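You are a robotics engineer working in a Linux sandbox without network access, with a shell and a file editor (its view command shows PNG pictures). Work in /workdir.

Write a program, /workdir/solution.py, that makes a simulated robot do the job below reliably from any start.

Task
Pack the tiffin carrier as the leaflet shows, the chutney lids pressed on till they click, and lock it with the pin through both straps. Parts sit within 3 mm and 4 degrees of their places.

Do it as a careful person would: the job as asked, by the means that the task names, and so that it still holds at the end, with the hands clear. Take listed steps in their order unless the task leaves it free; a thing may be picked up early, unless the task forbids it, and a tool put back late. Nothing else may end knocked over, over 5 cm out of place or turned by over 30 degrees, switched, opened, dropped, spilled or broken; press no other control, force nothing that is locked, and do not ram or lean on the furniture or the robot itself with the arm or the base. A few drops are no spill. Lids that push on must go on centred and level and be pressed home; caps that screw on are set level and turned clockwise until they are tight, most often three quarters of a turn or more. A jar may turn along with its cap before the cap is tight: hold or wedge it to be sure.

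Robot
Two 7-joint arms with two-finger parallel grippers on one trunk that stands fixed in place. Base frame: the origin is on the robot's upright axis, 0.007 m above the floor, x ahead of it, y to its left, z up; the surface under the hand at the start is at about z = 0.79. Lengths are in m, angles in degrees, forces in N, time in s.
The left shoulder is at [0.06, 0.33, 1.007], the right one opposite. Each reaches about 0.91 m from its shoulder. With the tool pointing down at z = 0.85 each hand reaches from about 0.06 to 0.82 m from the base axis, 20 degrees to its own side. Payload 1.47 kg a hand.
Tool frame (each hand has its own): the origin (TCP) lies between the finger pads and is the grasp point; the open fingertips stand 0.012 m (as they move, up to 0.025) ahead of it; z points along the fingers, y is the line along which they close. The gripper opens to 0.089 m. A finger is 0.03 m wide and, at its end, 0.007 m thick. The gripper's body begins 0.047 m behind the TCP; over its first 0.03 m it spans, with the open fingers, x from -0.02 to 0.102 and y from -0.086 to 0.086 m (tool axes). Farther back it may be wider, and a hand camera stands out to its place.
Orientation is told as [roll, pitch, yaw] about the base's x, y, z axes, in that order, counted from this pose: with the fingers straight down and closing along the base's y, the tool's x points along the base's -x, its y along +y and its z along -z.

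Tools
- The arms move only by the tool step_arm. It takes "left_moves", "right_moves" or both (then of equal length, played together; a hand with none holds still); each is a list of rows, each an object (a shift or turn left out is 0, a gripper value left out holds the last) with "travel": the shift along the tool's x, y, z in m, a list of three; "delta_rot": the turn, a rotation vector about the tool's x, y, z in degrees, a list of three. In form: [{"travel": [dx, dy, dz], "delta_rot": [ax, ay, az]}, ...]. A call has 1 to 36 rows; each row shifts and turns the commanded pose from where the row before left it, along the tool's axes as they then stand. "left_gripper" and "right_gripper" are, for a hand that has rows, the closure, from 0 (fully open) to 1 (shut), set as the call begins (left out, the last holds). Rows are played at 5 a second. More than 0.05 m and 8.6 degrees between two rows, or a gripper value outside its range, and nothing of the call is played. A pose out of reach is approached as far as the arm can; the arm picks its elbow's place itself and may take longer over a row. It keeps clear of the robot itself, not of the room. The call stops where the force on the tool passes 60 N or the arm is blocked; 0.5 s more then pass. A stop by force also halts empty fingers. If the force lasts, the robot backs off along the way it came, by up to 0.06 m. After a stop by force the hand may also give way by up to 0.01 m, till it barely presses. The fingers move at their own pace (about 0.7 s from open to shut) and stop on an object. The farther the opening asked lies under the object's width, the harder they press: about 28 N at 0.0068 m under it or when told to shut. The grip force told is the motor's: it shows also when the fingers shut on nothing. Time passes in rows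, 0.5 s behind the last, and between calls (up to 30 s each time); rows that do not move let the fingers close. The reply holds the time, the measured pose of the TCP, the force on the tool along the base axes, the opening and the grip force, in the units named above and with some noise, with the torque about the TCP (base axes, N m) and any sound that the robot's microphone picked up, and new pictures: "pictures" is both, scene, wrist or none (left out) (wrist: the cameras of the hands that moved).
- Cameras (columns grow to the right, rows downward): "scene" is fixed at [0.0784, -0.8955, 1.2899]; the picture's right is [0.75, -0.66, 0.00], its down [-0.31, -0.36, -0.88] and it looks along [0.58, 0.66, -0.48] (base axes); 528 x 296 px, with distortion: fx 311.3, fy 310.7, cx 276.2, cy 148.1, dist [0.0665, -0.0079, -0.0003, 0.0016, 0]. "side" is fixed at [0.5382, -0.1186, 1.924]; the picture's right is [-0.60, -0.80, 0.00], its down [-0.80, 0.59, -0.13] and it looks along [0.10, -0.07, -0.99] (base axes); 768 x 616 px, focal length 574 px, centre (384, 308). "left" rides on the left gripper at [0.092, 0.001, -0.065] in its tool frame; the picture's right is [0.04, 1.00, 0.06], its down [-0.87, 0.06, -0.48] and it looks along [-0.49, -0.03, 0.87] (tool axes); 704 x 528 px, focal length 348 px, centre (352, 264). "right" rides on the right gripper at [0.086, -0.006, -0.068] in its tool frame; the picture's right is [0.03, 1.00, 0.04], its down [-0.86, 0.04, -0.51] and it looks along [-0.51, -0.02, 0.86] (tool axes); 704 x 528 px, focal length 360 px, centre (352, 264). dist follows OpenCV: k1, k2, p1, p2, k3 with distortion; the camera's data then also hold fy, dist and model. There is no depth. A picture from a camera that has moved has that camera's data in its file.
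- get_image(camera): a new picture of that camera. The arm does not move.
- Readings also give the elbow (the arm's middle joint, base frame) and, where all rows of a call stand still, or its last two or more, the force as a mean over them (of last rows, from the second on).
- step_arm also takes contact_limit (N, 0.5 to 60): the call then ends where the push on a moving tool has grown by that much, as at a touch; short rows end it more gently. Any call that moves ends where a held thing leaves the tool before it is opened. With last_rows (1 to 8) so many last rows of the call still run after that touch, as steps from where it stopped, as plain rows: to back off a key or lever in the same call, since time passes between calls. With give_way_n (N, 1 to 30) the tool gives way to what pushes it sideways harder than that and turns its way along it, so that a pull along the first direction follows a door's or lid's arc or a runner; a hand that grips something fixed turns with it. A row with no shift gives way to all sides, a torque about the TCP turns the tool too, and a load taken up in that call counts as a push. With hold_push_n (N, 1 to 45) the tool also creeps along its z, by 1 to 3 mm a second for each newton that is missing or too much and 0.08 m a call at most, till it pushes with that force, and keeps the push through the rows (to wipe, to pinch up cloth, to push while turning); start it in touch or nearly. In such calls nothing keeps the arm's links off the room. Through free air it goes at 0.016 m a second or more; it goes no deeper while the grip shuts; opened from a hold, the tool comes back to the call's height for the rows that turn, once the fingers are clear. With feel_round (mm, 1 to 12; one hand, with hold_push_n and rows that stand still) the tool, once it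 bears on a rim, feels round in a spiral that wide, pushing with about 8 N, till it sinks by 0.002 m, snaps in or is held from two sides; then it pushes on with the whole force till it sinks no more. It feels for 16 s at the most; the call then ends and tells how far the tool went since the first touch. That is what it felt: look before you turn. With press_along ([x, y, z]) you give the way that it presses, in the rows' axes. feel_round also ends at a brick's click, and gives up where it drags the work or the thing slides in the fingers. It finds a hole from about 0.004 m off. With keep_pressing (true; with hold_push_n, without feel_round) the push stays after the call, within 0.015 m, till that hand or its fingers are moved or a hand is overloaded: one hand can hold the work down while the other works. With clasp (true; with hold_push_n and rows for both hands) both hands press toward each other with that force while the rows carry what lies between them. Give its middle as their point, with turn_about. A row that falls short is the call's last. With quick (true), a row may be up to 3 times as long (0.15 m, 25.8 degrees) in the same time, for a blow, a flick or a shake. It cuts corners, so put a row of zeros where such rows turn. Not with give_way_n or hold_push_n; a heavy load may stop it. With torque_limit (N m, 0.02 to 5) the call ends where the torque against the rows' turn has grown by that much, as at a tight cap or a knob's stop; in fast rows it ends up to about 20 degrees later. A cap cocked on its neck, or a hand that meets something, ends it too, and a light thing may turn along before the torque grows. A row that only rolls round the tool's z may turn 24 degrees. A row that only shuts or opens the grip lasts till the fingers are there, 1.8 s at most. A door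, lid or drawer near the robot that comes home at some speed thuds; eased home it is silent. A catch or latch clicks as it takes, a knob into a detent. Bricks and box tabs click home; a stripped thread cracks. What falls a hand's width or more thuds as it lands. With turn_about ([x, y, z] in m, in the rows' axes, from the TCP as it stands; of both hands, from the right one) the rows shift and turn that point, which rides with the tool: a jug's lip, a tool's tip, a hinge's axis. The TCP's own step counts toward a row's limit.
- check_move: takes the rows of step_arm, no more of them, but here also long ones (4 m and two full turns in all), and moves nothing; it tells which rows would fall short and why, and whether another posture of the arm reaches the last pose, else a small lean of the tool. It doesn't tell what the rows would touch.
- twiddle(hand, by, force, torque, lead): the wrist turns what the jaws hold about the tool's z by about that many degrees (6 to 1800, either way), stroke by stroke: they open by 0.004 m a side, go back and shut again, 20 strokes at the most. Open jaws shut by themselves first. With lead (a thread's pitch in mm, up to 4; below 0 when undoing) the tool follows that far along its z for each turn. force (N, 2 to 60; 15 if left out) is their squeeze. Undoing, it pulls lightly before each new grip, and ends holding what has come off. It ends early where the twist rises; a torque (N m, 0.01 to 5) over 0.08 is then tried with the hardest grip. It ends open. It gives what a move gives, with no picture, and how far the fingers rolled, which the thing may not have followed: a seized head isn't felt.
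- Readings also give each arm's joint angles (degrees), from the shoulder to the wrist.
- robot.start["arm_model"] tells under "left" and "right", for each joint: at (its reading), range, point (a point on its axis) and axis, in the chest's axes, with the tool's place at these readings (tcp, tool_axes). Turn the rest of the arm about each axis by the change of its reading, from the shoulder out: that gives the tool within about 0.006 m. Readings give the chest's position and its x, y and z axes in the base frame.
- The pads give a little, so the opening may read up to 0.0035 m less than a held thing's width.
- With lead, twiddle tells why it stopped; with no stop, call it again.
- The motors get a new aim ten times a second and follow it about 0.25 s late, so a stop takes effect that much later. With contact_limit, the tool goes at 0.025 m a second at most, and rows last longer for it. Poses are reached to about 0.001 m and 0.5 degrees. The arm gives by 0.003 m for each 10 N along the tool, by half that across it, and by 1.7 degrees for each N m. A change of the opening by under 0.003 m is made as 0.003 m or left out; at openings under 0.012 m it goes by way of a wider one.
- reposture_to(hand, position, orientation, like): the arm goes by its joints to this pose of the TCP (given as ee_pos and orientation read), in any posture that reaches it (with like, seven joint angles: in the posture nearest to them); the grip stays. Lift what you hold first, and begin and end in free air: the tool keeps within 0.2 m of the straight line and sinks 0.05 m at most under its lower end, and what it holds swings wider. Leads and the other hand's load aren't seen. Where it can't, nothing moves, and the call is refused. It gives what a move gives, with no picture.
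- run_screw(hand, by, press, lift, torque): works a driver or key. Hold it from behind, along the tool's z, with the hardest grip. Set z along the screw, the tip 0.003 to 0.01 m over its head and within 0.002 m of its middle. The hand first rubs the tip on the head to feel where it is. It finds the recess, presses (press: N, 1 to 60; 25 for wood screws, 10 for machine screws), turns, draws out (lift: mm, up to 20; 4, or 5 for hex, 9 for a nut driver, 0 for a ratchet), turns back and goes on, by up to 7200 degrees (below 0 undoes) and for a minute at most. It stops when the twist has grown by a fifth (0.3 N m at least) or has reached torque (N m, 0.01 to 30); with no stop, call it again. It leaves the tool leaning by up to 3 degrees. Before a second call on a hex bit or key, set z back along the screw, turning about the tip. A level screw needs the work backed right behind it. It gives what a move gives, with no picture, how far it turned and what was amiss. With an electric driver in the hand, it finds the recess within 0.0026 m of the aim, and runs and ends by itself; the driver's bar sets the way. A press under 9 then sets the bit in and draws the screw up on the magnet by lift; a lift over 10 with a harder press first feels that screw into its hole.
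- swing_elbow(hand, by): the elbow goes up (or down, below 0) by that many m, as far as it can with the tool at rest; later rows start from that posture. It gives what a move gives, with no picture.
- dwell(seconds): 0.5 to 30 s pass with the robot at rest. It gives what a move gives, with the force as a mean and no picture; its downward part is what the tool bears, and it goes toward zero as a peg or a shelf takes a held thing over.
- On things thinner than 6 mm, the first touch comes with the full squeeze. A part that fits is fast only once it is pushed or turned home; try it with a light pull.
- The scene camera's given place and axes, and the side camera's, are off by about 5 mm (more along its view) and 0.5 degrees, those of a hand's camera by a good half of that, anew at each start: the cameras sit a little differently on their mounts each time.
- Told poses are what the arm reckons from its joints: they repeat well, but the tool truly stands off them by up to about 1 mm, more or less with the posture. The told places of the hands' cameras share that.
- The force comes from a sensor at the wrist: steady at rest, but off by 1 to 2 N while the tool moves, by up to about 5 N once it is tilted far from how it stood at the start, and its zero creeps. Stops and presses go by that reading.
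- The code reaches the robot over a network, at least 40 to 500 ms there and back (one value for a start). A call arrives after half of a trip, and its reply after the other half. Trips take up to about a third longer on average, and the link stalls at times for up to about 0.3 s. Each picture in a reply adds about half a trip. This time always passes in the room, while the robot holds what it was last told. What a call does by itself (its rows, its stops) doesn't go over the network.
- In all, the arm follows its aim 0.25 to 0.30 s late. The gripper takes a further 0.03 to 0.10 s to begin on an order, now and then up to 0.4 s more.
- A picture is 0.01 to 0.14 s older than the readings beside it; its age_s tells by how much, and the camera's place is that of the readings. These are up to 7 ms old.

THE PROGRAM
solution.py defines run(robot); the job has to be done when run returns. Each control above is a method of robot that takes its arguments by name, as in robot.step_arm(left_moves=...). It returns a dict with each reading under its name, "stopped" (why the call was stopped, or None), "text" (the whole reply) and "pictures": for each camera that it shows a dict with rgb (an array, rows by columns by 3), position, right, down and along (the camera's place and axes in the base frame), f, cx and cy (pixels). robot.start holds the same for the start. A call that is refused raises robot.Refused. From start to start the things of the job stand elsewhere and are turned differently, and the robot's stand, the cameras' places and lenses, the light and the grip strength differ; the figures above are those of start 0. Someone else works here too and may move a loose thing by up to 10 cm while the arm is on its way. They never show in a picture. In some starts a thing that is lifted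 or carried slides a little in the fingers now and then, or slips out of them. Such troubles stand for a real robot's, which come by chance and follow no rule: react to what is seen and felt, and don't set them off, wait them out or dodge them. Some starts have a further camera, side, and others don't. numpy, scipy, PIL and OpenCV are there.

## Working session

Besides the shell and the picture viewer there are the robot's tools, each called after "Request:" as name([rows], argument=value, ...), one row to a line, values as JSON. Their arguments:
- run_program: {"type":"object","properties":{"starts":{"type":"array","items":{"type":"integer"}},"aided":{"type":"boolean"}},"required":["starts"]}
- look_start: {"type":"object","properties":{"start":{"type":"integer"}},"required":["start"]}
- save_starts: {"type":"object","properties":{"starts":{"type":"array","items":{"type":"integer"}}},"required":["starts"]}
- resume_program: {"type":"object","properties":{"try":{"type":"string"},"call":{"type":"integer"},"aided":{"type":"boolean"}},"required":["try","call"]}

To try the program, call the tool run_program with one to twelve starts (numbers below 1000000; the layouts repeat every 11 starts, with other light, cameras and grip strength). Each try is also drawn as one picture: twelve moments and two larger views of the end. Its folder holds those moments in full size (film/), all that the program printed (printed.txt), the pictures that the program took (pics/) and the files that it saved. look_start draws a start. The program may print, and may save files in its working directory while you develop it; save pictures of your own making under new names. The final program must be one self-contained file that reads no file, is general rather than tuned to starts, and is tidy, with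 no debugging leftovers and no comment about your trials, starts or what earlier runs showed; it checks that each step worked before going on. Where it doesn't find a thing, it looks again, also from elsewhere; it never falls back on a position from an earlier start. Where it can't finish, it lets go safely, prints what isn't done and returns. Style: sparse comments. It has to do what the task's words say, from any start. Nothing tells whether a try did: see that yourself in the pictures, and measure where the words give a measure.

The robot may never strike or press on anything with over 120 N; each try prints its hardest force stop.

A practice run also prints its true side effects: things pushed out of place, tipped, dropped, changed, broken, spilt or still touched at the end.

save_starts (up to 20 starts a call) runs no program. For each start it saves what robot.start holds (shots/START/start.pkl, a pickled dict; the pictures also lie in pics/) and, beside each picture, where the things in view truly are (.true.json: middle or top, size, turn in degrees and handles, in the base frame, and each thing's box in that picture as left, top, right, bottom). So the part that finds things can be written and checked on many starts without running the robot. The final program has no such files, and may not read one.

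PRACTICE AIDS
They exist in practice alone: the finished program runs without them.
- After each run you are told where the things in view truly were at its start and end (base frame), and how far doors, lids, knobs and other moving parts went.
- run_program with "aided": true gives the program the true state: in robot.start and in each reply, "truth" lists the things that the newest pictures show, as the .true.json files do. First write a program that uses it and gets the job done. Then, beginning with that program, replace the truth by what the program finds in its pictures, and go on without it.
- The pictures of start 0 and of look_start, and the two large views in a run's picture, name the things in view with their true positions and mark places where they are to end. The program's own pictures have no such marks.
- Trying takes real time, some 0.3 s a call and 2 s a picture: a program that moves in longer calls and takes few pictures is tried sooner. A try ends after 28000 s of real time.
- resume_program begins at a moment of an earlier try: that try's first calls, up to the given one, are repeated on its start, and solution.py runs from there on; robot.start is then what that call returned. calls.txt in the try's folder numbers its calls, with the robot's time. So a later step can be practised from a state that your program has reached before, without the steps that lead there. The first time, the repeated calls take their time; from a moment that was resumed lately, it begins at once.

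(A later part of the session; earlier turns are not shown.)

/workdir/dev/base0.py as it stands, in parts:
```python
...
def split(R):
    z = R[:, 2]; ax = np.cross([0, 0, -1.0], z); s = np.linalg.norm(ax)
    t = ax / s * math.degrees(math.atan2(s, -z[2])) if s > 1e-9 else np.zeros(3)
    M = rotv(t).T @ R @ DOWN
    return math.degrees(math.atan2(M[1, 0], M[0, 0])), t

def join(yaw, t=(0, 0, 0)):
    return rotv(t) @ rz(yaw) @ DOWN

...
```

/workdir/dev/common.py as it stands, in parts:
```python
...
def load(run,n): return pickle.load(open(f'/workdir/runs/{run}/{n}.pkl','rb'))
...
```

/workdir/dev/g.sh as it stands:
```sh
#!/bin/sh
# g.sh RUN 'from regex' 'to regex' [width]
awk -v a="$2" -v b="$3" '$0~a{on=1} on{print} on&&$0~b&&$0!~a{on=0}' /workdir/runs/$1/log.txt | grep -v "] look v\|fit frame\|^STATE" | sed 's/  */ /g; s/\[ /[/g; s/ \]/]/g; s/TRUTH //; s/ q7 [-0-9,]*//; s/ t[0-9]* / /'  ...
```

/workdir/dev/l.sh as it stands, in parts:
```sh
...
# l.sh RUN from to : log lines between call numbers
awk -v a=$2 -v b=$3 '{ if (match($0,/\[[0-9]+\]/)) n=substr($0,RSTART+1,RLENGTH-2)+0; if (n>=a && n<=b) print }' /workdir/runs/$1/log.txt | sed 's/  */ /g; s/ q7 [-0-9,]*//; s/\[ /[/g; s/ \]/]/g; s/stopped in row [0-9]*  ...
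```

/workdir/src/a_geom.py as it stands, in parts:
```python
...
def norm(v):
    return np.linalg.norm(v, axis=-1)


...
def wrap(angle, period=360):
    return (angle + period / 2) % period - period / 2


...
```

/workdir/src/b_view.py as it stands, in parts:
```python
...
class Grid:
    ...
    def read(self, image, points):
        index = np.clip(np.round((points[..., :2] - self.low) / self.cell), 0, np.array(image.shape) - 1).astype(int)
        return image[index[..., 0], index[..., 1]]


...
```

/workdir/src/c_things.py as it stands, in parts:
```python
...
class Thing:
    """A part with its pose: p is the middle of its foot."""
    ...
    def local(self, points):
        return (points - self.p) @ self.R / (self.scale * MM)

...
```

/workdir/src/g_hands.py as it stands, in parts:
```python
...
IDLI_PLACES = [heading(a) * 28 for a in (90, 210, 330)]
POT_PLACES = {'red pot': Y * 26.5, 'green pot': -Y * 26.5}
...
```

Request:
run_program(starts=[33,34,35,36,37,38,39,40,41,42,43,26], aided=true)

```text
start 33: the program ran to its end; ended at 1019 s after 409 calls; force stops 0; side effects: none; picture: runs/018_start33/film.png
truly, at the start (base frame, m): tiffin frame middle [0.745, -0.217, 0.861], turned -119.0 degrees; tiffin tin middle [0.858, -0.017, 0.819], turned 169.0 degrees; tiffin tin middle [0.539, -0.267, 0.819], turned 173.0 degrees; idli middle [0.719, 0.178, 0.807], turned -27.0 degrees; idli middle [0.656, 0.229, 0.807], turned 150.0 degrees; idli middle [0.652, 0.135, 0.807], turned -97.0 degrees; mint chutney pot middle [0.585, -0.477, 0.805], turned 160.0 degrees; tomato chutney pot middle [0.541, -0.573, 0.805], turned -157.0 degrees; tiffin lid middle [0.568, -0.071, 0.82], turned -87.0 degrees; locking pin middle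 [0.699, -0.501, 0.797], turned -118.0 degrees; chutney pot lid middle [0.469, -0.426, 0.797], turned 149.0 degrees; chutney pot lid middle [0.433, -0.568, 0.797], turned 149.0 degrees; steel idli dish middle [0.69, 0.183, 0.802], turned 175.0 degrees
truly, at the end (base frame, m): tiffin frame middle [0.601, -0.009, 0.861], turned -89.0 degrees; tiffin tin middle [0.602, -0.008, 0.825], turned 166.0 degrees; tiffin tin middle [0.601, -0.008, 0.877], turned -166.0 degrees; idli middle [0.584, 0.023, 0.813], turned 114.0 degrees; idli middle [0.637, -0.008, 0.813], turned 26.0 degrees; idli middle [0.584, -0.04, 0.813], turned -91.0 degrees; mint chutney pot middle [0.567, -0.009, 0.868], turned 161.0 degrees; tomato chutney pot middle [0.635, -0.008, 0.868], turned -168.0 degrees; tiffin lid middle [0.602, -0.009, 0.931], turned -90.0 degrees; locking pin middle [0.602, -0.021, 0.914], turned -89.0 degrees; chutney pot lid middle [0.635, -0.008, 0.881], turned 149.0 degrees; chutney pot lid middle [0.567, -0.009, 0.883], turned 149.0 degrees
Snag: the carrier is not where it was
The carrier is packed and locked.

start 34: the program ran to its end; ended at 875 s after 422 calls; force stops 0; side effects: none; picture: runs/018_start34/film.png
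truly, at the start (base frame, m): tiffin frame middle [0.718, -0.253, 0.763], turned -99.0 degrees; tiffin tin middle [0.583, -0.081, 0.73], turned -175.0 degrees; tiffin tin middle [0.576, -0.277, 0.73], turned -156.0 degrees; idli middle [0.753, 0.147, 0.721], turned 19.0 degrees; idli middle [0.676, 0.145, 0.721], turned -106.0 degrees; idli middle [0.704, 0.089, 0.721], turned 9.0 degrees; mint chutney pot middle [0.56, -0.548, 0.72], turned 138.0 degrees; tomato chutney pot middle [0.583, -0.438, 0.72], turned 146.0 degrees; tiffin lid middle [0.762, -0.034, 0.731], turned -87.0 degrees; locking pin middle [0.673, -0.476, 0.713], turned -105.0 degrees; chutney pot lid middle [0.526, -0.411, 0.713], turned 167.0 degrees; chutney pot lid middle [0.494, -0.481, 0.713], turned 163.0 degrees; steel idli dish middle [0.717, 0.129, 0.717], turned -178.0 degrees
truly, at the end (base frame, m): tiffin frame middle [0.61, 0.0, 0.763], turned -90.0 degrees; tiffin tin middle [0.611, -0.001, 0.775], turned -122.0 degrees; tiffin tin middle [0.61, -0.001, 0.735], turned -57.0 degrees; idli middle [0.597, -0.025, 0.726], turned -106.0 degrees; idli middle [0.596, 0.024, 0.726], turned -135.0 degrees; idli middle [0.638, -0.001, 0.726], turned 115.0 degrees; mint chutney pot middle [0.585, 0.0, 0.768], turned 159.0 degrees; tomato chutney pot middle [0.637, 0.0, 0.768], turned 166.0 degrees; tiffin lid middle [0.611, 0.0, 0.816], turned -90.0 degrees; locking pin middle [0.61, -0.008, 0.803], turned -90.0 degrees; chutney pot lid middle [0.637, 0.0, 0.778], turned 130.0 degrees; chutney pot lid middle [0.585, 0.0, 0.778], turned 164.0 degrees
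Snag: the pot slipped in the fingers
Snag: the cap slipped in the fingers
The carrier is packed and locked.

start 35: the program ran to its end; ended at 958 s after 431 calls; force stops 0; side effects: none; picture: runs/018_start35/film.png
truly, at the start (base frame, m): tiffin frame middle [0.733, 0.103, 0.753], turned -94.0 degrees; tiffin tin middle [0.679, 0.257, 0.719], turned -177.0 degrees; tiffin tin middle [0.591, 0.018, 0.719], turned -178.0 degrees; idli middle [0.59, 0.466, 0.71], turned 164.0 degrees; idli middle [0.522, 0.495, 0.71], turned 107.0 degrees; idli middle [0.542, 0.437, 0.71], turned 75.0 degrees; mint chutney pot middle [0.721, -0.067, 0.709], turned -162.0 degrees; tomato chutney pot middle [0.704, -0.192, 0.709], turned -152.0 degrees; tiffin lid middle [0.55, 0.173, 0.72], turned -38.0 degrees; locking pin middle [0.811, -0.101, 0.702], turned -96.0 degrees; chutney pot lid middle [0.637, -0.116, 0.702], turned 174.0 degrees; chutney pot lid middle [0.634, -0.214, 0.702], turned -148.0 degrees; steel idli dish middle [0.564, 0.47, 0.706], turned 177.0 degrees; washing-up liquid middle [0.451, 0.629, 0.803], turned -46.0 degrees
truly, at the end (base frame, m): tiffin frame middle [0.6, -0.001, 0.752], turned -90.0 degrees; tiffin tin middle [0.6, -0.002, 0.724], turned 92.0 degrees; tiffin tin middle [0.6, -0.001, 0.764], turned -129.0 degrees; idli middle [0.587, 0.024, 0.715], turned -72.0 degrees; idli middle [0.587, -0.025, 0.715], turned -163.0 degrees; idli middle [0.63, -0.002, 0.715], turned -171.0 degrees; mint chutney pot middle [0.574, -0.001, 0.758], turned -2.0 degrees; tomato chutney pot middle [0.627, -0.001, 0.758], turned -172.0 degrees; tiffin lid middle [0.601, -0.001, 0.807], turned -91.0 degrees; locking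 pin middle [0.6, -0.011, 0.794], turned -90.0 degrees; chutney pot lid middle [0.627, -0.001, 0.768], turned 14.0 degrees; chutney pot lid middle [0.574, -0.001, 0.768], turned -148.0 degrees
Snag: the tin is not where it was
The carrier is packed and locked.

start 36: the program ran to its end; ended at 884 s after 416 calls; force stops 0; side effects: none; picture: runs/018_start36/film.png
truly, at the start (base frame, m): tiffin frame middle [0.71, -0.216, 0.847], turned -95.0 degrees; tiffin tin middle [0.563, -0.045, 0.807], turned 160.0 degrees; tiffin tin middle [0.75, -0.053, 0.807], turned 155.0 degrees; idli middle [0.686, 0.21, 0.797], turned 124.0 degrees; idli middle [0.625, 0.262, 0.797], turned -81.0 degrees; idli middle [0.622, 0.19, 0.797], turned 80.0 degrees; mint chutney pot middle [0.595, -0.439, 0.795], turned 145.0 degrees; tomato chutney pot middle [0.551, -0.563, 0.795], turned -160.0 degrees; tiffin lid middle [0.516, -0.23, 0.808], turned -67.0 degrees; locking pin middle [0.708, -0.471, 0.787], turned -145.0 degrees; chutney pot lid middle [0.484, -0.359, 0.787], turned -161.0 degrees; chutney pot lid middle [0.463, -0.476, 0.787], turned 139.0 degrees; steel idli dish middle [0.649, 0.211, 0.792], turned 172.0 degrees; steel tumbler middle [0.838, 0.156, 0.832], turned 110.0 degrees
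truly, at the end (base frame, m): tiffin frame middle [0.589, -0.001, 0.847], turned -90.0 degrees; tiffin tin middle [0.59, 0.001, 0.861], turned 161.0 degrees; tiffin tin middle [0.589, 0.0, 0.813], turned 165.0 degrees; idli middle [0.574, 0.028, 0.802], turned -141.0 degrees; idli middle [0.622, 0.001, 0.802], turned 164.0 degrees; idli middle [0.573, -0.029, 0.802], turned -74.0 degrees; mint chutney pot middle [0.557, 0.0, 0.853], turned -155.0 degrees; tomato chutney pot middle [0.621, 0.0, 0.853], turned -160.0 degrees; tiffin lid middle [0.59, -0.001, 0.911], turned -90.0 degrees; locking pin middle [0.588, -0.011, 0.896], turned -90.0 degrees; chutney pot lid middle [0.621, 0.0, 0.865], turned -102.0 degrees; chutney pot lid middle [0.557, 0.0, 0.865], turned 139.0 degrees
The carrier is packed and locked.

start 37: the program ran to its end; ended at 793 s after 380 calls; force stops 0; side effects: none; picture: runs/018_start37/film.png
truly, at the start (base frame, m): tiffin frame middle [0.753, -0.176, 0.769], turned -128.0 degrees; tiffin tin middle [0.592, -0.011, 0.733], turned 169.0 degrees; tiffin tin middle [0.575, -0.238, 0.733], turned -175.0 degrees; idli middle [0.773, 0.207, 0.723], turned 17.0 degrees; idli middle [0.684, 0.241, 0.723], turned 97.0 degrees; idli middle [0.705, 0.183, 0.723], turned -104.0 degrees; mint chutney pot middle [0.61, -0.404, 0.722], turned 178.0 degrees; tomato chutney pot middle [0.627, -0.473, 0.722], turned 167.0 degrees; tiffin lid middle [0.76, 0.014, 0.734], turned -72.0 degrees; locking pin middle [0.725, -0.43, 0.714], turned -58.0 degrees; chutney pot lid middle [0.477, -0.396, 0.714], turned 169.0 degrees; chutney pot lid middle [0.527, -0.483, 0.714], turned 166.0 degrees; cream cleaner middle [0.485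, -0.674, 0.813], turned 62.0 degrees; steel idli dish middle [0.723, 0.214, 0.719], turned -166.0 degrees
truly, at the end (base frame, m): tiffin frame middle [0.59, 0.001, 0.769], turned -89.0 degrees; tiffin tin middle [0.589, 0.002, 0.782], turned 132.0 degrees; tiffin tin middle [0.59, 0.001, 0.738], turned -115.0 degrees; idli middle [0.575, -0.025, 0.728], turned -97.0 degrees; idli middle [0.574, 0.028, 0.728], turned 83.0 degrees; idli middle [0.62, 0.001, 0.728], turned -24.0 degrees; mint chutney pot middle [0.56, 0.001, 0.775], turned -171.0 degrees; tomato chutney pot middle [0.619, 0.002, 0.775], turned -112.0 degrees; tiffin lid middle [0.589, 0.001, 0.828], turned -90.0 degrees; locking pin middle [0.591, -0.007, 0.813], turned -89.0 degrees; chutney pot lid middle [0.619, 0.002, 0.786], turned -130.0 degrees; chutney pot lid middle [0.56, 0.001, 0.786], turned 166.0 degrees
The carrier is packed and locked.

start 38: the program ran to its end; ended at 1172 s after 464 calls; force stops 0; side effects: none; picture: runs/018_start38/film.png
truly, at the start (base frame, m): tiffin frame middle [0.741, -0.159, 0.762], turned -117.0 degrees; tiffin tin middle [0.612, 0.008, 0.729], turned 159.0 degrees; tiffin tin middle [0.604, -0.183, 0.729], turned -160.0 degrees; idli middle [0.756, 0.255, 0.72], turned 164.0 degrees; idli middle [0.69, 0.275, 0.72], turned 163.0 degrees; idli middle [0.683, 0.215, 0.72], turned 13.0 degrees; mint chutney pot middle [0.663, -0.266, 0.718], turned -179.0 degrees; tomato chutney pot middle [0.637, -0.416, 0.718], turned 178.0 degrees; tiffin lid middle [0.82, 0.052, 0.729], turned -102.0 degrees; locking pin middle [0.789, -0.339, 0.711], turned -124.0 degrees; chutney pot lid middle [0.609, -0.311, 0.711], turned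 144.0 degrees; chutney pot lid middle [0.552, -0.423, 0.711], turned 157.0 degrees; steel idli dish middle [0.711, 0.241, 0.716], turned -179.0 degrees
truly, at the end (base frame, m): tiffin frame middle [0.611, 0.0, 0.762], turned -89.0 degrees; tiffin tin middle [0.61, 0.0, 0.774], turned 160.0 degrees; tiffin tin middle [0.611, 0.0, 0.733], turned -19.0 degrees; idli middle [0.597, -0.024, 0.724], turned 32.0 degrees; idli middle [0.597, 0.024, 0.724], turned 169.0 degrees; idli middle [0.638, 0.0, 0.724], turned 133.0 degrees; mint chutney pot middle [0.583, 0.0, 0.767], turned 121.0 degrees; tomato chutney pot middle [0.637, -0.001, 0.767], turned -172.0 degrees; tiffin lid middle [0.611, -0.001, 0.816], turned -89.0 degrees; locking pin middle [0.612, -0.007, 0.803], turned -89.0 degrees; chutney pot lid middle [0.637, -0.001, 0.777], turned 113.0 degrees; chutney pot lid middle [0.583, 0.0, 0.777], turned 159.0 degrees
Snag: the cap slipped in the fingers
Snag: the pin slipped in the fingers
The carrier is packed and locked.

start 39: the program ran to its end; ended at 774 s after 365 calls; force stops 0; side effects: none; picture: runs/018_start39/film.png
truly, at the start (base frame, m): tiffin frame middle [0.755, -0.191, 0.753], turned -112.0 degrees; tiffin tin middle [0.596, 0.001, 0.72], turned 178.0 degrees; tiffin tin middle [0.57, -0.218, 0.72], turned -179.0 degrees; idli middle [0.693, 0.196, 0.711], turned 54.0 degrees; idli middle [0.643, 0.234, 0.711], turned 10.0 degrees; idli middle [0.612, 0.185, 0.711], turned 51.0 degrees; mint chutney pot middle [0.592, -0.477, 0.71], turned 156.0 degrees; tomato chutney pot middle [0.609, -0.349, 0.71], turned -174.0 degrees; tiffin lid middle [0.758, 0.026, 0.721], turned -88.0 degrees; locking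 pin middle [0.746, -0.346, 0.703], turned -117.0 degrees; chutney pot lid middle [0.504, -0.377, 0.703], turned 165.0 degrees; chutney pot lid middle [0.5, -0.483, 0.703], turned 150.0 degrees; steel idli dish middle [0.652, 0.2, 0.707], turned 160.0 degrees
truly, at the end (base frame, m): tiffin frame middle [0.591, -0.001, 0.753], turned -87.0 degrees; tiffin tin middle [0.592, 0.0, 0.765], turned 122.0 degrees; tiffin tin middle [0.592, 0.0, 0.725], turned -166.0 degrees; idli middle [0.576, 0.023, 0.716], turned 177.0 degrees; idli middle [0.579, -0.024, 0.716], turned -33.0 degrees; idli middle [0.619, 0.001, 0.716], turned -156.0 degrees; mint chutney pot middle [0.566, -0.002, 0.758], turned 159.0 degrees; tomato chutney pot middle [0.619, 0.001, 0.758], turned -171.0 degrees; tiffin lid middle [0.592, 0.0, 0.806], turned -88.0 degrees; locking pin middle [0.592, -0.009, 0.793], turned -88.0 degrees; chutney pot lid middle [0.619, 0.001, 0.768], turned 138.0 degrees; chutney pot lid middle [0.566, -0.002, 0.768], turned 152.0 degrees
The carrier is packed and locked.

start 40: the program ran to its end; ended at 1043 s after 398 calls; force stops 0; side effects: none; picture: runs/018_start40/film.png
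truly, at the start (base frame, m): tiffin frame middle [0.767, -0.069, 0.815], turned -79.0 degrees; tiffin tin middle [0.74, 0.129, 0.78], turned -171.0 degrees; tiffin tin middle [0.604, -0.125, 0.78], turned -162.0 degrees; idli middle [0.683, 0.372, 0.771], turned 49.0 degrees; idli middle [0.64, 0.415, 0.771], turned -89.0 degrees; idli middle [0.62, 0.35, 0.771], turned 87.0 degrees; mint chutney pot middle [0.648, -0.303, 0.769], turned 175.0 degrees; tomato chutney pot middle [0.636, -0.237, 0.769], turned -175.0 degrees; tiffin lid middle [0.559, 0.03, 0.781], turned -95.0 degrees; locking pin middle [0.728, -0.267, 0.762], turned -62.0 degrees; chutney pot lid middle [0.536, -0.251, 0.762], turned -169.0 degrees; chutney pot lid middle [0.646, -0.368, 0.762], turned 149.0 degrees; steel idli dish middle [0.645, 0.368, 0.767], turned 163.0 degrees
truly, at the end (base frame, m): tiffin frame middle [0.571, 0.021, 0.815], turned -90.0 degrees; tiffin tin middle [0.571, 0.022, 0.828], turned 169.0 degrees; tiffin tin middle [0.571, 0.023, 0.785], turned -172.0 degrees; idli middle [0.559, 0.043, 0.776], turned 175.0 degrees; idli middle [0.557, -0.005, 0.776], turned 56.0 degrees; idli middle [0.6, 0.021, 0.776], turned -139.0 degrees; mint chutney pot middle [0.543, 0.022, 0.821], turned 114.0 degrees; tomato chutney pot middle [0.599, 0.021, 0.821], turned -126.0 degrees; tiffin lid middle [0.571, 0.022, 0.872], turned -91.0 degrees; locking pin middle [0.571, 0.012, 0.858], turned -90.0 degrees; chutney pot lid middle [0.599, 0.021, 0.831], turned -169.0 degrees; chutney pot lid middle [0.543, 0.022, 0.831], turned 149.0 degrees
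The carrier is packed and locked.

start 41: the program ran to its end; ended at 906 s after 430 calls; force stops 0; side effects: none; picture: runs/018_start41/film.png
truly, at the start (base frame, m): tiffin frame middle [0.778, -0.014, 0.864], turned -102.0 degrees; tiffin tin middle [0.574, 0.039, 0.823], turned 174.0 degrees; tiffin tin middle [0.593, -0.124, 0.823], turned -160.0 degrees; idli middle [0.617, 0.376, 0.812], turned 39.0 degrees; idli middle [0.556, 0.449, 0.812], turned -40.0 degrees; idli middle [0.541, 0.373, 0.812], turned 152.0 degrees; mint chutney pot middle [0.649, -0.372, 0.811], turned -175.0 degrees; tomato chutney pot middle [0.659, -0.26, 0.811], turned -178.0 degrees; tiffin lid middle [0.736, 0.177, 0.824], turned -56.0 degrees; locking pin middle [0.775, -0.273, 0.802], turned -126.0 degrees; chutney pot lid middle [0.541, -0.259, 0.803], turned 164.0 degrees; chutney pot lid middle [0.554, -0.4, 0.803], turned -164.0 degrees; steel idli dish middle [0.565, 0.4, 0.808], turned 177.0 degrees
truly, at the end (base frame, m): tiffin frame middle [0.551, 0.041, 0.864], turned -90.0 degrees; tiffin tin middle [0.551, 0.04, 0.878], turned 155.0 degrees; tiffin tin middle [0.55, 0.04, 0.829], turned -169.0 degrees; idli middle [0.534, 0.07, 0.818], turned 179.0 degrees; idli middle [0.584, 0.041, 0.818], turned -140.0 degrees; idli middle [0.534, 0.011, 0.818], turned -13.0 degrees; mint chutney pot middle [0.517, 0.039, 0.87], turned -172.0 degrees; tomato chutney pot middle [0.584, 0.04, 0.87], turned 152.0 degrees; tiffin lid middle [0.551, 0.04, 0.929], turned -90.0 degrees; locking pin middle [0.552, 0.03, 0.914], turned -90.0 degrees; chutney pot lid middle [0.584, 0.04, 0.883], turned 31.0 degrees; chutney pot lid middle [0.517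, 0.039, 0.883], turned -164.0 degrees
Snag: the cap slipped in the fingers
Snag: the cap is not where it was
The carrier is packed and locked.

start 42: the program ran to its end; ended at 1085 s after 479 calls; force stops 0; side effects: none; picture: runs/018_start42/film.png
truly, at the start (base frame, m): tiffin frame middle [0.751, -0.21, 0.774], turned -88.0 degrees; tiffin tin middle [0.573, -0.045, 0.738], turned 165.0 degrees; tiffin tin middle [0.555, -0.228, 0.738], turned 153.0 degrees; idli middle [0.795, 0.188, 0.728], turned -155.0 degrees; idli middle [0.735, 0.226, 0.728], turned 47.0 degrees; idli middle [0.737, 0.135, 0.728], turned -96.0 degrees; mint chutney pot middle [0.576, -0.515, 0.727], turned 178.0 degrees; tomato chutney pot middle [0.493, -0.339, 0.727], turned 149.0 degrees; tiffin lid middle [0.774, -0.037, 0.739], turned -84.0 degrees; locking pin middle [0.713, -0.412, 0.719], turned -101.0 degrees; chutney pot lid middle [0.593, -0.394, 0.72], turned -149.0 degrees; chutney pot lid middle [0.495, -0.47, 0.72], turned 129.0 degrees; steel tumbler middle [0.588, 0.165, 0.761], turned -79.0 degrees; steel idli dish middle [0.75, 0.176, 0.724], turned 170.0 degrees; washing-up liquid middle [0.413, -0.685, 0.821], turned -56.0 degrees
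truly, at the end (base frame, m): tiffin frame middle [0.581, -0.059, 0.774], turned -90.0 degrees; tiffin tin middle [0.58, -0.059, 0.787], turned 172.0 degrees; tiffin tin middle [0.581, -0.058, 0.743], turned -157.0 degrees; idli middle [0.566, -0.086, 0.733], turned 90.0 degrees; idli middle [0.566, -0.033, 0.733], turned 77.0 degrees; idli middle [0.611, -0.059, 0.733], turned 14.0 degrees; mint chutney pot middle [0.552, -0.059, 0.78], turned -174.0 degrees; tomato chutney pot middle [0.61, -0.059, 0.78], turned 119.0 degrees; tiffin lid middle [0.58, -0.059, 0.833], turned -90.0 degrees; locking pin middle [0.581, -0.069, 0.818], turned -90.0 degrees; chutney pot lid middle [0.61, -0.059, 0.791], turned -153.0 degrees; chutney pot lid middle [0.552, -0.059, 0.791], turned 129.0 degrees
Snag: the cap slipped in the fingers
Snag: the lid slipped in the fingers
The carrier is packed and locked.

start 43: the program ran to its end; ended at 800 s after 378 calls; force stops 0; side effects: none; picture: runs/018_start43/film.png
truly, at the start (base frame, m): tiffin frame middle [0.734, -0.198, 0.753], turned -102.0 degrees; tiffin tin middle [0.578, -0.077, 0.716], turned 156.0 degrees; tiffin tin middle [0.571, -0.25, 0.716], turned -173.0 degrees; idli middle [0.716, 0.253, 0.706], turned -74.0 degrees; idli middle [0.656, 0.265, 0.706], turned -41.0 degrees; idli middle [0.64, 0.199, 0.706], turned -3.0 degrees; mint chutney pot middle [0.641, -0.371, 0.704], turned 148.0 degrees; tomato chutney pot middle [0.616, -0.472, 0.704], turned 158.0 degrees; tiffin lid middle [0.746, -0.004, 0.717], turned -60.0 degrees; locking pin middle [0.727, -0.406, 0.697], turned -73.0 degrees; chutney pot lid middle [0.514, -0.345, 0.697], turned 151.0 degrees; chutney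 pot lid middle [0.494, -0.445, 0.697], turned 150.0 degrees; steel idli dish middle [0.677, 0.226, 0.702], turned 179.0 degrees
truly, at the end (base frame, m): tiffin frame middle [0.59, 0.001, 0.753], turned -90.0 degrees; tiffin tin middle [0.59, 0.001, 0.767], turned 126.0 degrees; tiffin tin middle [0.59, 0.001, 0.721], turned -44.0 degrees; idli middle [0.575, -0.027, 0.711], turned 127.0 degrees; idli middle [0.574, 0.028, 0.711], turned -51.0 degrees; idli middle [0.622, 0.001, 0.711], turned 136.0 degrees; mint chutney pot middle [0.56, 0.001, 0.759], turned 148.0 degrees; tomato chutney pot middle [0.619, 0.001, 0.759], turned 128.0 degrees; tiffin lid middle [0.59, 0.001, 0.814], turned -90.0 degrees; locking pin middle [0.59, -0.009, 0.799], turned -90.0 degrees; chutney pot lid middle [0.619, 0.001, 0.771], turned 112.0 degrees; chutney pot lid middle [0.56, 0.001, 0.771], turned 150.0 degrees
The carrier is packed and locked.

start 26: the program ran to its end; ended at 1449 s after 578 calls; force stops 0; side effects: none; picture: runs/018_start26/film.png
truly, at the start (base frame, m): tiffin frame middle [0.753, -0.176, 0.769], turned -128.0 degrees; tiffin tin middle [0.592, -0.011, 0.733], turned 169.0 degrees; tiffin tin middle [0.575, -0.238, 0.733], turned -175.0 degrees; idli middle [0.773, 0.207, 0.723], turned 17.0 degrees; idli middle [0.684, 0.241, 0.723], turned 97.0 degrees; idli middle [0.705, 0.183, 0.723], turned -104.0 degrees; mint chutney pot middle [0.61, -0.404, 0.722], turned 178.0 degrees; tomato chutney pot middle [0.627, -0.473, 0.722], turned 167.0 degrees; tiffin lid middle [0.76, 0.014, 0.734], turned -72.0 degrees; locking pin middle [0.725, -0.43, 0.714], turned -58.0 degrees; chutney pot lid middle [0.477, -0.396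, 0.714], turned 169.0 degrees; chutney pot lid middle [0.527, -0.483, 0.714], turned 166.0 degrees; steel idli dish middle [0.723, 0.214, 0.719], turned -166.0 degrees; cream cleaner middle [0.485, -0.674, 0.813], turned 62.0 degrees
truly, at the end (base frame, m): tiffin frame middle [0.59, 0.0, 0.769], turned -90.0 degrees; tiffin tin middle [0.589, -0.001, 0.782], turned 110.0 degrees; tiffin tin middle [0.59, 0.0, 0.738], turned -113.0 degrees; idli middle [0.575, -0.027, 0.728], turned -39.0 degrees; idli middle [0.574, 0.027, 0.728], turned 82.0 degrees; idli middle [0.619, 0.0, 0.728], turned -26.0 degrees; mint chutney pot middle [0.559, 0.0, 0.775], turned 168.0 degrees; tomato chutney pot middle [0.618, -0.001, 0.775], turned -171.0 degrees; tiffin lid middle [0.59, -0.001, 0.828], turned -90.0 degrees; locking pin middle [0.591, -0.01, 0.813], turned -90.0 degrees; chutney pot lid middle [0.618, -0.001, 0.786], turned -136.0 degrees; chutney pot lid middle [0.559, 0.0, 0.786], turned 165.0 degrees
Snag: the idli is not where it was
Snag: the idli slipped in the fingers
Snag: the idli is not where it was
Snag: the pot slipped in the fingers
Snag: the pin slipped in the fingers
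The carrier is packed and locked.
```

```bash
cd /workdir && cat > dev/check.py <<'EOF'
# end state of aided runs, from the truth of the last pictures
exec(open('/workdir/dev/common.py').read())
def errors(T):
    by=collections.defaultdict(list)
    for u in T: by[u['name']].append(u)
    f=by['tiffin frame'][0]; s=f['size'][0]/.128; fr=Thing('frame',np.r_[f['centre'][:2],f['foot_top_z'][0]],s,f['yaw'])
    loc=lambda u: fr.local(np.array(u['centre']))
    near=lambda n:[u for u in by[n] if norm(loc(u)[:2])<60]
    tins=sorted(near('tiffin tin'),key=lambda u:u['centre'][2]); out=[]
    def e(u,pl,par=None):
        a=min(norm((loc(u)-q)[:2]) for q in pl)*s; b=a if par is None else min(norm((loc(u)-loc(par)-q)[:2]) for q in pl)*s
        return ('%.1f'%a if par is None else '%.1f/%.1f'%(a,b))+'!'*int(max(a,b)>2.5)+('T%d!'%u['tilt'] if u['tilt']>2 else '')
    out+=['tin']+[e(u,[0*X]) for u in tins]+['idli']+[e(u,IDLI_PLACES,tins[0]) for u in near('idli')]
    pots=near('tomato chutney pot')+near('mint chutney pot')
    out+=['pot']+[e(u,[POT_PLACES['red pot' if 'tomato' in u['name'] else 'green pot']],tins[-1]) for u in pots]
    out+=['cap']+['%.1f'%h+'!'*int(h>11.3) for h in [loc(u)[2]-loc(pots[0])[2] for u in near('chutney pot lid')]]
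    for u in near('tiffin lid'): out+=['lid',e(u,[0*X]),'%.0f°'%wrap(u['yaw']-f['yaw'],180),'z%.1f'%loc(u)[2]]
    for u in near('locking pin'): out+=['pin',e(u,[8.2*X]),str(((loc(u)-[8.2,0,95.8])*s).round(1))]
    return ' '.join(out)
if __name__=='__main__':
  for run in sorted(r.split('/')[-1] for a in sys.argv[1:] for r in glob.glob(f'/workdir/runs/{a}*')):
    for f in sorted(glob.glob(f'/workdir/runs/{run}/v[0-9]*.pkl'))[::-1]:
        T=pickle.load(open(f,'rb'))['truth']
        if any(u['name']=='tiffin frame' for u in T): break
    print(run[:4]+run[9:],errors(T))
EOF
python dev/check.py 017 018
```

```text
017_22 tin 0.0 0.0 idli 1.1/1.1 0.4/0.4 0.4/0.4 pot 0.2/0.2 0.2/0.2 cap 10.0 10.0 lid 1.0 0° z108.7
017_23 tin 1.0 1.0 idli 1.1/0.1 0.9/0.1 0.2/1.0 pot 1.2/2.0 1.2/1.0 cap 10.1 10.1 lid 0.0 0° z108.9 pin 0.1T5! [-0.1 -0.  -0.1]
017_24 tin 1.0 0.0 idli 1.7/0.7 1.2/0.9 0.7/1.5 pot 2.6/2.6! 0.5/0.5 cap 9.8 9.8 lid 1.0 0° z109.3 pin 1.1T5! [0.7 0.8 0.7]
017_25 tin 0.0 1.4 idli 0.4/0.4 0.5/0.5 0.6/0.6 pot 2.6/2.4! 2.7/1.6! cap 10.0 10.0 lid 0.0 -1° z108.9 pin 1.2T5! [ 0.1 -1.2  0.7]
017_26 tin 1.0 2.2 idli 0.9/1.5 0.8/0.3 0.8/0.8 pot 1.8/1.1 cap
017_27 tin 0.0 1.4 idli 0.5/0.5 1.8/1.8 0.2/0.2 pot 2.5/2.4! 1.2/0.3 cap 9.9 9.9 lid 1.4 1° z109.1 pin 0.3T5! [-0.3 -0.   0.5]
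017_28 tin 1.4 1.0 idli 0.4/1.4 1.5/1.4 0.6/1.7 pot 1.8/0.8 0.6/0.9 cap 10.1 10.1 lid 1.0 0° z108.9 pin 0.9T13! [-0.1  0.9 -0.1]
017_29 tin 0.0 1.0 idli 1.4/1.4 0.4/0.4 0.9/0.9 pot 1.0/0.5 1.3/0.5 cap 9.4 9.4 lid 2.0 0° z108.2 pin 1.1T4! [-0.7  0.9 -0.8]
017_30 tin 0.0 1.0 idli 0.7/0.7 0.8/0.8 0.8/0.8 pot 0.8/0.7 0.8/1.6 cap 10.6 10.6 lid 1.0 0° z108.4 pin 0.2T4! [-0.1  0.2  0.5]
017_31 tin 1.0 1.0 idli 1.2/0.8 0.8/1.4 1.5/0.7 pot 1.1/0.5 1.1/0.5 cap 10.1 10.1 lid 1.0 -1° z108.8 pin 1.2T5! [ 0.  -1.2 -0.8]
017_32 tin 0.0 1.0 idli 0.8/0.8 1.8/1.8 0.9/0.9 pot 1.1/0.5 2.5/2.7! cap 10.6 10.6 lid 1.4 -1° z108.6 pin 1.1T13! [ 0.7  0.8 -0.5]
018_26 tin 0.0 1.4 idli 0.6/0.6 0.8/0.8 1.6/1.6 pot 1.4/0.0 2.0/1.4 cap 10.1 10.1 lid 1.0 0° z108.8 pin 1.4T172! [ 1.   1.  -0.8]
018_33 tin 1.4 1.0 idli 1.9/0.7 0.5/1.5 1.0/0.5 pot 0.5/0.7 0.7/0.5 cap 10.0 11.6! lid 1.0 -1° z108.7 pin 1.6T5! [ 1.4  0.8 -0.2]
018_34 tin 1.0 1.4 idli 1.3/0.9 0.1/0.9 1.0/0.2 pot 0.7/1.0 1.3/1.0 cap 10.1 10.1 lid 1.0 0° z108.9 pin 0.1T5! [-0.1 -0.  -0.1]
018_35 tin 1.0 0.0 idli 1.3/1.8 1.4/2.0 1.9/1.6 pot 0.1/0.1 0.9/0.9 cap 9.8 9.8 lid 1.0 -1° z109.3 pin 1.7T5! [ 1.7 -0.   0.7]
018_36 tin 1.0 2.2 idli 1.9/2.2 2.1/1.2 1.4/0.9 pot 1.0/1.3 1.0/1.5 cap 10.0 10.0 lid 1.0 0° z108.9 pin 1.0T5! [ 0.1 -1.   0.7]
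018_37 tin 0.0 1.4 idli 0.8/0.8 0.8/0.8 0.8/0.8 pot 0.5/1.1 1.1/0.5 cap 10.1 10.1 lid 1.0 -1° z108.8 pin 1.3T4! [-1.   0.9 -0.8]
018_38 tin 0.0 1.0 idli 0.8/0.8 0.6/0.6 1.3/1.3 pot 1.6/1.5 1.4/0.6 cap 9.9 9.9 lid 1.0 0° z109.1 pin 1.5T50! [-1.2  0.9  0.5]
018_39 tin 1.4 1.4 idli 0.7/0.9 1.9/0.8 0.6/0.9 pot 1.9/0.8 1.3/0.7 cap 10.1 10.1 lid 1.4 -1° z108.9 pin 0.6T5! [-0.1  0.6 -0.1]
018_40 tin 2.0 1.0 idli 4.7/6.4! 0.9/2.4 0.7/2.1 pot 0.2/1.0 1.0/0.2 cap 9.4 9.4 lid 1.0 -1° z108.2 pin 0.3T4! [ 0.3 -0.  -0.8]
018_41 tin 1.4 1.0 idli 0.8/1.2 1.3/1.1 0.3/1.4 pot 1.1/0.5 2.5/1.8 cap 10.6 10.6 lid 1.0 0° z108.4 pin 1.4T4! [0.9 1.  0.5]
018_42 tin 1.0 1.0 idli 0.6/1.5 0.6/1.6 0.6/1.2 pot 0.0/1.0 0.0/1.0 cap 10.1 10.1 lid 1.0 0° z108.8 pin 1.0T5! [ 1.  -0.  -0.8]
018_43 tin 0.0 0.0 idli 1.0/1.0 0.5/0.5 0.3/0.3 pot 1.0/1.0 0.0/0.0 cap 10.6 10.6 lid 0.0 0° z108.6 pin 0.7T5! [ 0.7 -0.  -0.5]
```

```bash
cd /workdir && dev/g.sh 018_start33 '===== the lid of the green' '===== the check' 150 | sed 's/ M \[[^]]*\]//; s/ err \[[^]]*\] [0-9.]*//' | head -60
```

```text
===== the lid of the green pot
> cap_pot [266] green pot
> set_cap [266] pot
> fetch [266] (cap) 0.0750
> pick [266] cap (right tilt0 ([0.4327 -0.5683 0.7893] )) 0.0120
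 [267] r n21 [0.4342 -0.5687 0.8927] F [-0.4 -0.2 -0.8] w 76.9/0.1 
 fit cap solid 1.00 moved [0.6 0.2 0.] [0. 0. 0.] d [-0.3 -0.6 -0.7] tilt 0.0/0 v071
 [269] r n6 [0.4326 -0.5687 0.8351] F [-0.3 -0.3 -0.5] w 76.9/0.1 
 fit cap solid 1.00 moved [-0. -0. 0.] [0. 0. 0.] d [-0.3 -0.6 -0.7] tilt 0.0/0 v072
 [271] r n1 [0.4329 -0.5693 0.811] F [-0.6 0. -0.4] w 76.9/0.1 3 
 [272] r n0 [0.4335 -0.5691 0.8115] F [-0.8 0. -0.1] w 64.8/28.3 
 [273] r n1 [0.4333 -0.5687 0.8233] F [-0.7 0. -0.6] w 64.8/27.9 
< pick right
 [274] r n36 [0.5792 -0.0496 1.1198] F [-0.9 -0. 0.] w 64.8/27.9 
 load cap [0.97, 0.35, 0.33, 0.24] moved(tool) [0.2 0.2 -1.3] [-0. -0.1 0.] d [-0.3 -0.8 0.9] tilt 0.2/0 v073
 fit tin solid 0.56 moved [-1. 0.5 0.] [0. 0. 0.] d [0.4 -0.7 -0.5] tilt 0.0/0 v073
 [276] r n10 [0.5672 -0.0093 0.97] F [-0.4 -0.1 -0.6] w 64.8/27.5 
 load cap [1.0, 1.0, 0.34, 0.35] moved(tool) [0.3 -0. -0.5] [-0. -0.1 -0.] d [1. -0.4 1.4] tilt 0.3/0 v074
 [278] r n1 [0.5682 -0.0081 0.9701] F [-0.7 -0.1 -0.4] w 64.8/27.7 
< fetch (right )
 fit pot green 1.00 moved [-0.4 -0.1 0.] [0. 0. 0.] d [0.2 -0.4 -0.2] tilt 0.0/0 v074
 [279] r n2 [0.5676 -0.0093 0.9095] F [-0.6 0. -0.4] w 64.8/28.0 2.5 
 [280] r n1 [0.5678 -0.01 0.9097] F [-0.7 0. -0.4] w 64.8/27.5 
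 [281] r n11 [0.5674 -0.0099 0.8972] F [-0.6 0.2 0.8] w 64.8/28.2 2.5 TOUCH 
< lower 0.0020
 [282] r n0 [0.5668 -0.0093 0.8973] F [-0.6 0. -0.1] w 70.1/0.0 snap
 [283] r n4 [0.5669 -0.0092 0.9429] F [-0.4 -0.2 -0.3] w 70.1/0.0 
< set_cap cap
> press_cap [283] cap
 [284] r n8 [0.5602 0.0092 1.0643] F [-0.5 -0. -0.5] w 70.1/0.1 
 down v075 [0.74] play [0.2 0.4] top d [0.4 -0.7 -0.5] tilt 0.0/0 frame 0.98 d [0.3 -0.2 0.3] yaw -89.6 -89.0 eye [-11. 22. 282.]
 fit cap any 0.81 moved [-0.5 -0.9 0.] [0. 0. 0.] d [-0.3 -0.4 -1.6] tilt 0.0/0 v075
 [286] r n17 [0.5674 -0.0103 0.9275] F [-0.1 0. -0.8] w 0.0/22.3 
 [287] r n11 [0.568 -0.0103 0.9142] F [-0.5 -0.1 0.3] w 0.0/22.4 2.5 TOUCH 
 [288] r n1 [0.568 -0.0103 0.9142] F [-0.4 0. -0.] w 0.0/21.5 
 [289] r n2 [0.5674 -0.0114 0.9538] F [-0.3 -0.3 -0.6] w 0.0/22.5 
< press_cap True
> pack [289] cap [0. -26.5 65.3]
> in_place [289] cap 1.8000
 [290] r n12 [0.5373 0.0419 1.0666] F [-0.5 -0.1 -0.4] w 0.0/22.2 
 down v076 [0.81] play [0.5 0.2] top d [0.3 -0.8 -0.5] tilt 0.0/0 frame 0.77 d [-0.2 0. 0.3] yaw -89.6 -89.0 eye [-10. -4. 283.]
 fit cap any 0.97 moved [0.1 0.1 0.] [0. 0. 0.] d [-0.3 -1.4 -1.6] tilt 0.0/0 v076
< in_place True
===== the check of the pots
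```

```bash
cd /workdir && cat > /tmp/t4.py <<'EOF'
exec(open('/workdir/dev/common.py').read())
for run in ('018_start34','018_start37','018_start38'):
    fs=sorted(glob.glob(f'/workdir/runs/{run}/v[0-9]*.pkl'))
    for f in fs[4:5]+fs[-9::2]:
        print(run,f[-8:-4],[(u['size'],u['foot_top_z'],u['yaw'],u['tilt']) for u in pickle.load(open(f,'rb'))['truth'] if u['name']=='locking pin'])
print([u for u in pickle.load(open(f,'rb'))['truth'] if u['name'] in('locking pin','chutney pot lid')])
EOF
python /tmp/t4.py; for f in runs/01[678]*/log.txt; do grep -h "snap\|click" $f | sed 's/.*\] t[0-9]* . \(n[0-9]*\).* F \[[^]]* \([-0-9.]*\) *\] M.* w \([0-9.]*\).*/\1:\2(\3)/' | tr '\n' ' '; echo -n "| "; done; echo; cat runs/01[678]*/log.txt | grep -o " q7 [-0-9,]* .*" | sed 's/ q7 [-0-9,]* //; s/[0-9.]* *TOUCH//; s/^[0-9.]*//' | sed 's/  */ /g' | cut -c1-60 | sort | uniq -c | sort -rn | head
```

```text
018_start34 v004 [([0.17, 0.013, 0.013], [0.705, 0.722], -105.0, 1)]
018_start34 v106 [([0.17, 0.013, 0.013], [0.705, 0.722], -105.0, 1)]
018_start34 v108 [([0.17, 0.013, 0.013], [0.799, 0.813], -90.0, 1)]
018_start34 v110 [([0.17, 0.013, 0.013], [0.797, 0.811], -90.0, 1)]
018_start34 v112 [([0.17, 0.013, 0.013], [0.798, 0.812], -90.0, 1)]
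018_start34 v114 [([0.17, 0.013, 0.013], [0.796, 0.81], -90.0, 5)]
018_start37 v004 [([0.187, 0.014, 0.014], [0.705, 0.724], -58.0, 1)]
018_start37 v087 [([0.187, 0.014, 0.014], [0.705, 0.724], -58.0, 1)]
018_start37 v089 [([0.187, 0.014, 0.014], [0.806, 0.822], -90.0, 0)]
018_start37 v091 [([0.187, 0.014, 0.014], [0.806, 0.822], -90.0, 0)]
018_start37 v093 [([0.187, 0.014, 0.014], [0.806, 0.823], -89.0, 1)]
018_start37 v095 [([0.187, 0.014, 0.014], [0.806, 0.821], -89.0, 4)]
018_start38 v004 [([0.172, 0.013, 0.013], [0.703, 0.72], -124.0, 1)]
018_start38 v112 [([0.172, 0.013, 0.013], [0.7, 0.723], -123.0, 45)]
018_start38 v114 [([0.172, 0.013, 0.013], [0.796, 0.816], -89.0, 45)]
018_start38 v116 [([0.172, 0.013, 0.013], [0.795, 0.814], -89.0, 45)]
018_start38 v118 [([0.172, 0.013, 0.013], [0.794, 0.814], -88.0, 45)]
018_start38 v120 [([0.172, 0.013, 0.013], [0.793, 0.812], -89.0, 50)]
[{'name': 'locking pin', 'centre': [0.612, -0.007, 0.803], 'size': [0.172, 0.013, 0.013], 'yaw': -89.0, 'tilt': 50, 'foot_top_z': [0.793, 0.812]}, {'name': 'chutney pot lid', 'centre': [0.637, -0.001, 0.777], 'size': [0.05, 0.05, 0.011], 'yaw': 113.0, 'tilt': 0, 'foot_top_z': [0.772, 0.783]}, {'name': 'chutney pot lid', 'centre': [0.583, 0.0, 0.777], 'size': [0.05, 0.05, 0.011], 'yaw': 159.0, 'tilt': 0, 'foot_top_z': [0.772, 0.783]}]
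n1:21.5(0.0) n1:19.3(0.0) | n1:12.4(0.0) n1:14.6(0.0) | n1:15.2(0.0) n1:17.7(0.0) | n1:6.9(0.0) n1:11.2(0.0) | n1:25.4(0.0) n1:19.8(0.0) | n1:8.7(0.0) n1:7.3(0.0) | n1:38.9(0.0) n1:(0.0) | n1:30.9(0.0) n1:37.8(0.0) | n1:38.3(0.0) n1:(0.0) | n1:1.1(0.0) n1:29.7(0.0) | n1:16.1(0.0) n1:19.3(0.0) | n1:38.1(0.0) n1:(0.0) | | n1:9.9(0.0) n1:9.9(0.0) | n1:35.9(0.0) n1:35.5(0.0) | n1:22.4(0.0) n1:24.9(0.0) | n1:18.5(0.0) n1:10.1(0.0) | n1:16.2(0.0) n1:17.1(0.0) | n1:22.9(0.0) n1:20.9(0.0) | n1:(0.0) n1:22.4(0.0) | n1:8.6(0.0) n0:-0.1(70.1) | n1:11.4(0.0) n1:15.5(0.0) | n1:34.7(0.0) n1:(0.0) | n1:21.8(0.0) n1:20.8(0.0) | n1:38.4(0.0) n1:34.3(0.0) | n1:24.9(0.0) n1:23.7(0.0) | n1:15.7(0.0) n1:20.9(0.0) | n1:35.2(0.0) n1:(0.0) | n1:10.4(0.0) n1:9.3(0.0) | n1:37.1(0.0) n1:21.2(0.0) | n1:32.4(0.0) n1:25.6(0.0) | 
   9718  
     59  snap
     13  RAISED 
      6  RAISED thud
      1  stopped in row 1 (right hand): the arm was blocked; the com
      1  stopped in row 1 (left hand): the held thing left the tool;
```

```bash
cd /workdir && cat > dev/trk.py <<'EOF'
# trk.py RUN name : true places of things of that name in the frame, whenever they change
exec(open('/workdir/dev/common.py').read())
run,name=sys.argv[1:3]; last=None
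for f in sorted(glob.glob(f'/workdir/runs/{run}/v[0-9]*.pkl')):
    T=pickle.load(open(f,'rb'))['truth']; F=[u for u in T if u['name']=='tiffin frame']
    if not F: continue
    now=[(F[0]['centre'][:2],F[0]['yaw'])]+[(u['centre'],u['tilt']) for u in T if any(n in u['name'] for n in name.split(',')) and norm(np.subtract(u['centre'],F[0]['centre'])[:2])<.07 and u['centre'][2]<F[0]['centre'][2]+.06]
    if now!=last: print(f[-8:-4],str(now).replace('0.','.').replace(', ',' '))
    last=now
EOF
python dev/trk.py 018_start40 idli | head -24; grep -n "=====\|in_place" runs/018_start40/log.txt | sed -n 4,30p | tr '\n' ' '
```

```text
v000 [([.767 -.069] -79.0)]
v021 [([.571 .02] -9.0)]
v022 [([.571 .021] -9.0)]
v031 [([.571 .021] -9.0) ([.6 .023 .833] 0)]
v032 [([.571 .021] -9.0) ([.6 .022 .776] 0)]
v036 [([.571 .021] -9.0) ([.556 .047 .833] 0) ([.6 .022 .776] 0)]
v037 [([.571 .021] -9.0) ([.557 .047 .776] 0) ([.6 .021 .776] 0)]
v041 [([.571 .021] -9.0) ([.557 .047 .776] 0) ([.557 -.003 .834] 0) ([.6 .021 .776] 0)]
v042 [([.571 .021] -9.0) ([.557 .047 .776] 0) ([.557 -.003 .776] 0) ([.6 .021 .776] 0)]
v045 [([.571 .021] -9.0) ([.557 .047 .776] 0) ([.557 -.005 .776] 0) ([.6 .021 .776] 0)]
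v050 [([.571 .021] -9.0) ([.556 .045 .776] 0) ([.557 -.005 .776] 0) ([.6 .021 .776] 0)]
v078 [([.571 .021] -9.0) ([.559 .043 .776] 0) ([.557 -.005 .776] 0) ([.6 .021 .776] 0)]
136:< in_place True 138:===== the idlis 168:> in_place [112] idli  1.6500 173:< in_place True 202:> in_place [132] idli  1.6500 207:< in_place True 236:> in_place [152] idli  1.6500 241:< in_place False 258:> in_place [165] idli  1.9000 263:< in_place True 265:> in_place [167] idli  2.1000 270:< in_place True 272:> in_place [169] idli  2.1000 277:< in_place False 296:> in_place [185] idli  2.3500 301:< in_place True 303:===== the upper tin 336:> in_place [207] tin  1.8500 343:< in_place True 345:===== the red pot 375:> in_place [229] pot  1.6500 380:< in_place True 382:===== the green pot 412:> in_place [248] pot  1.6500 417:< in_place True 419:===== the lid of the red pot 473:> in_place [284] cap  1.8000 
```

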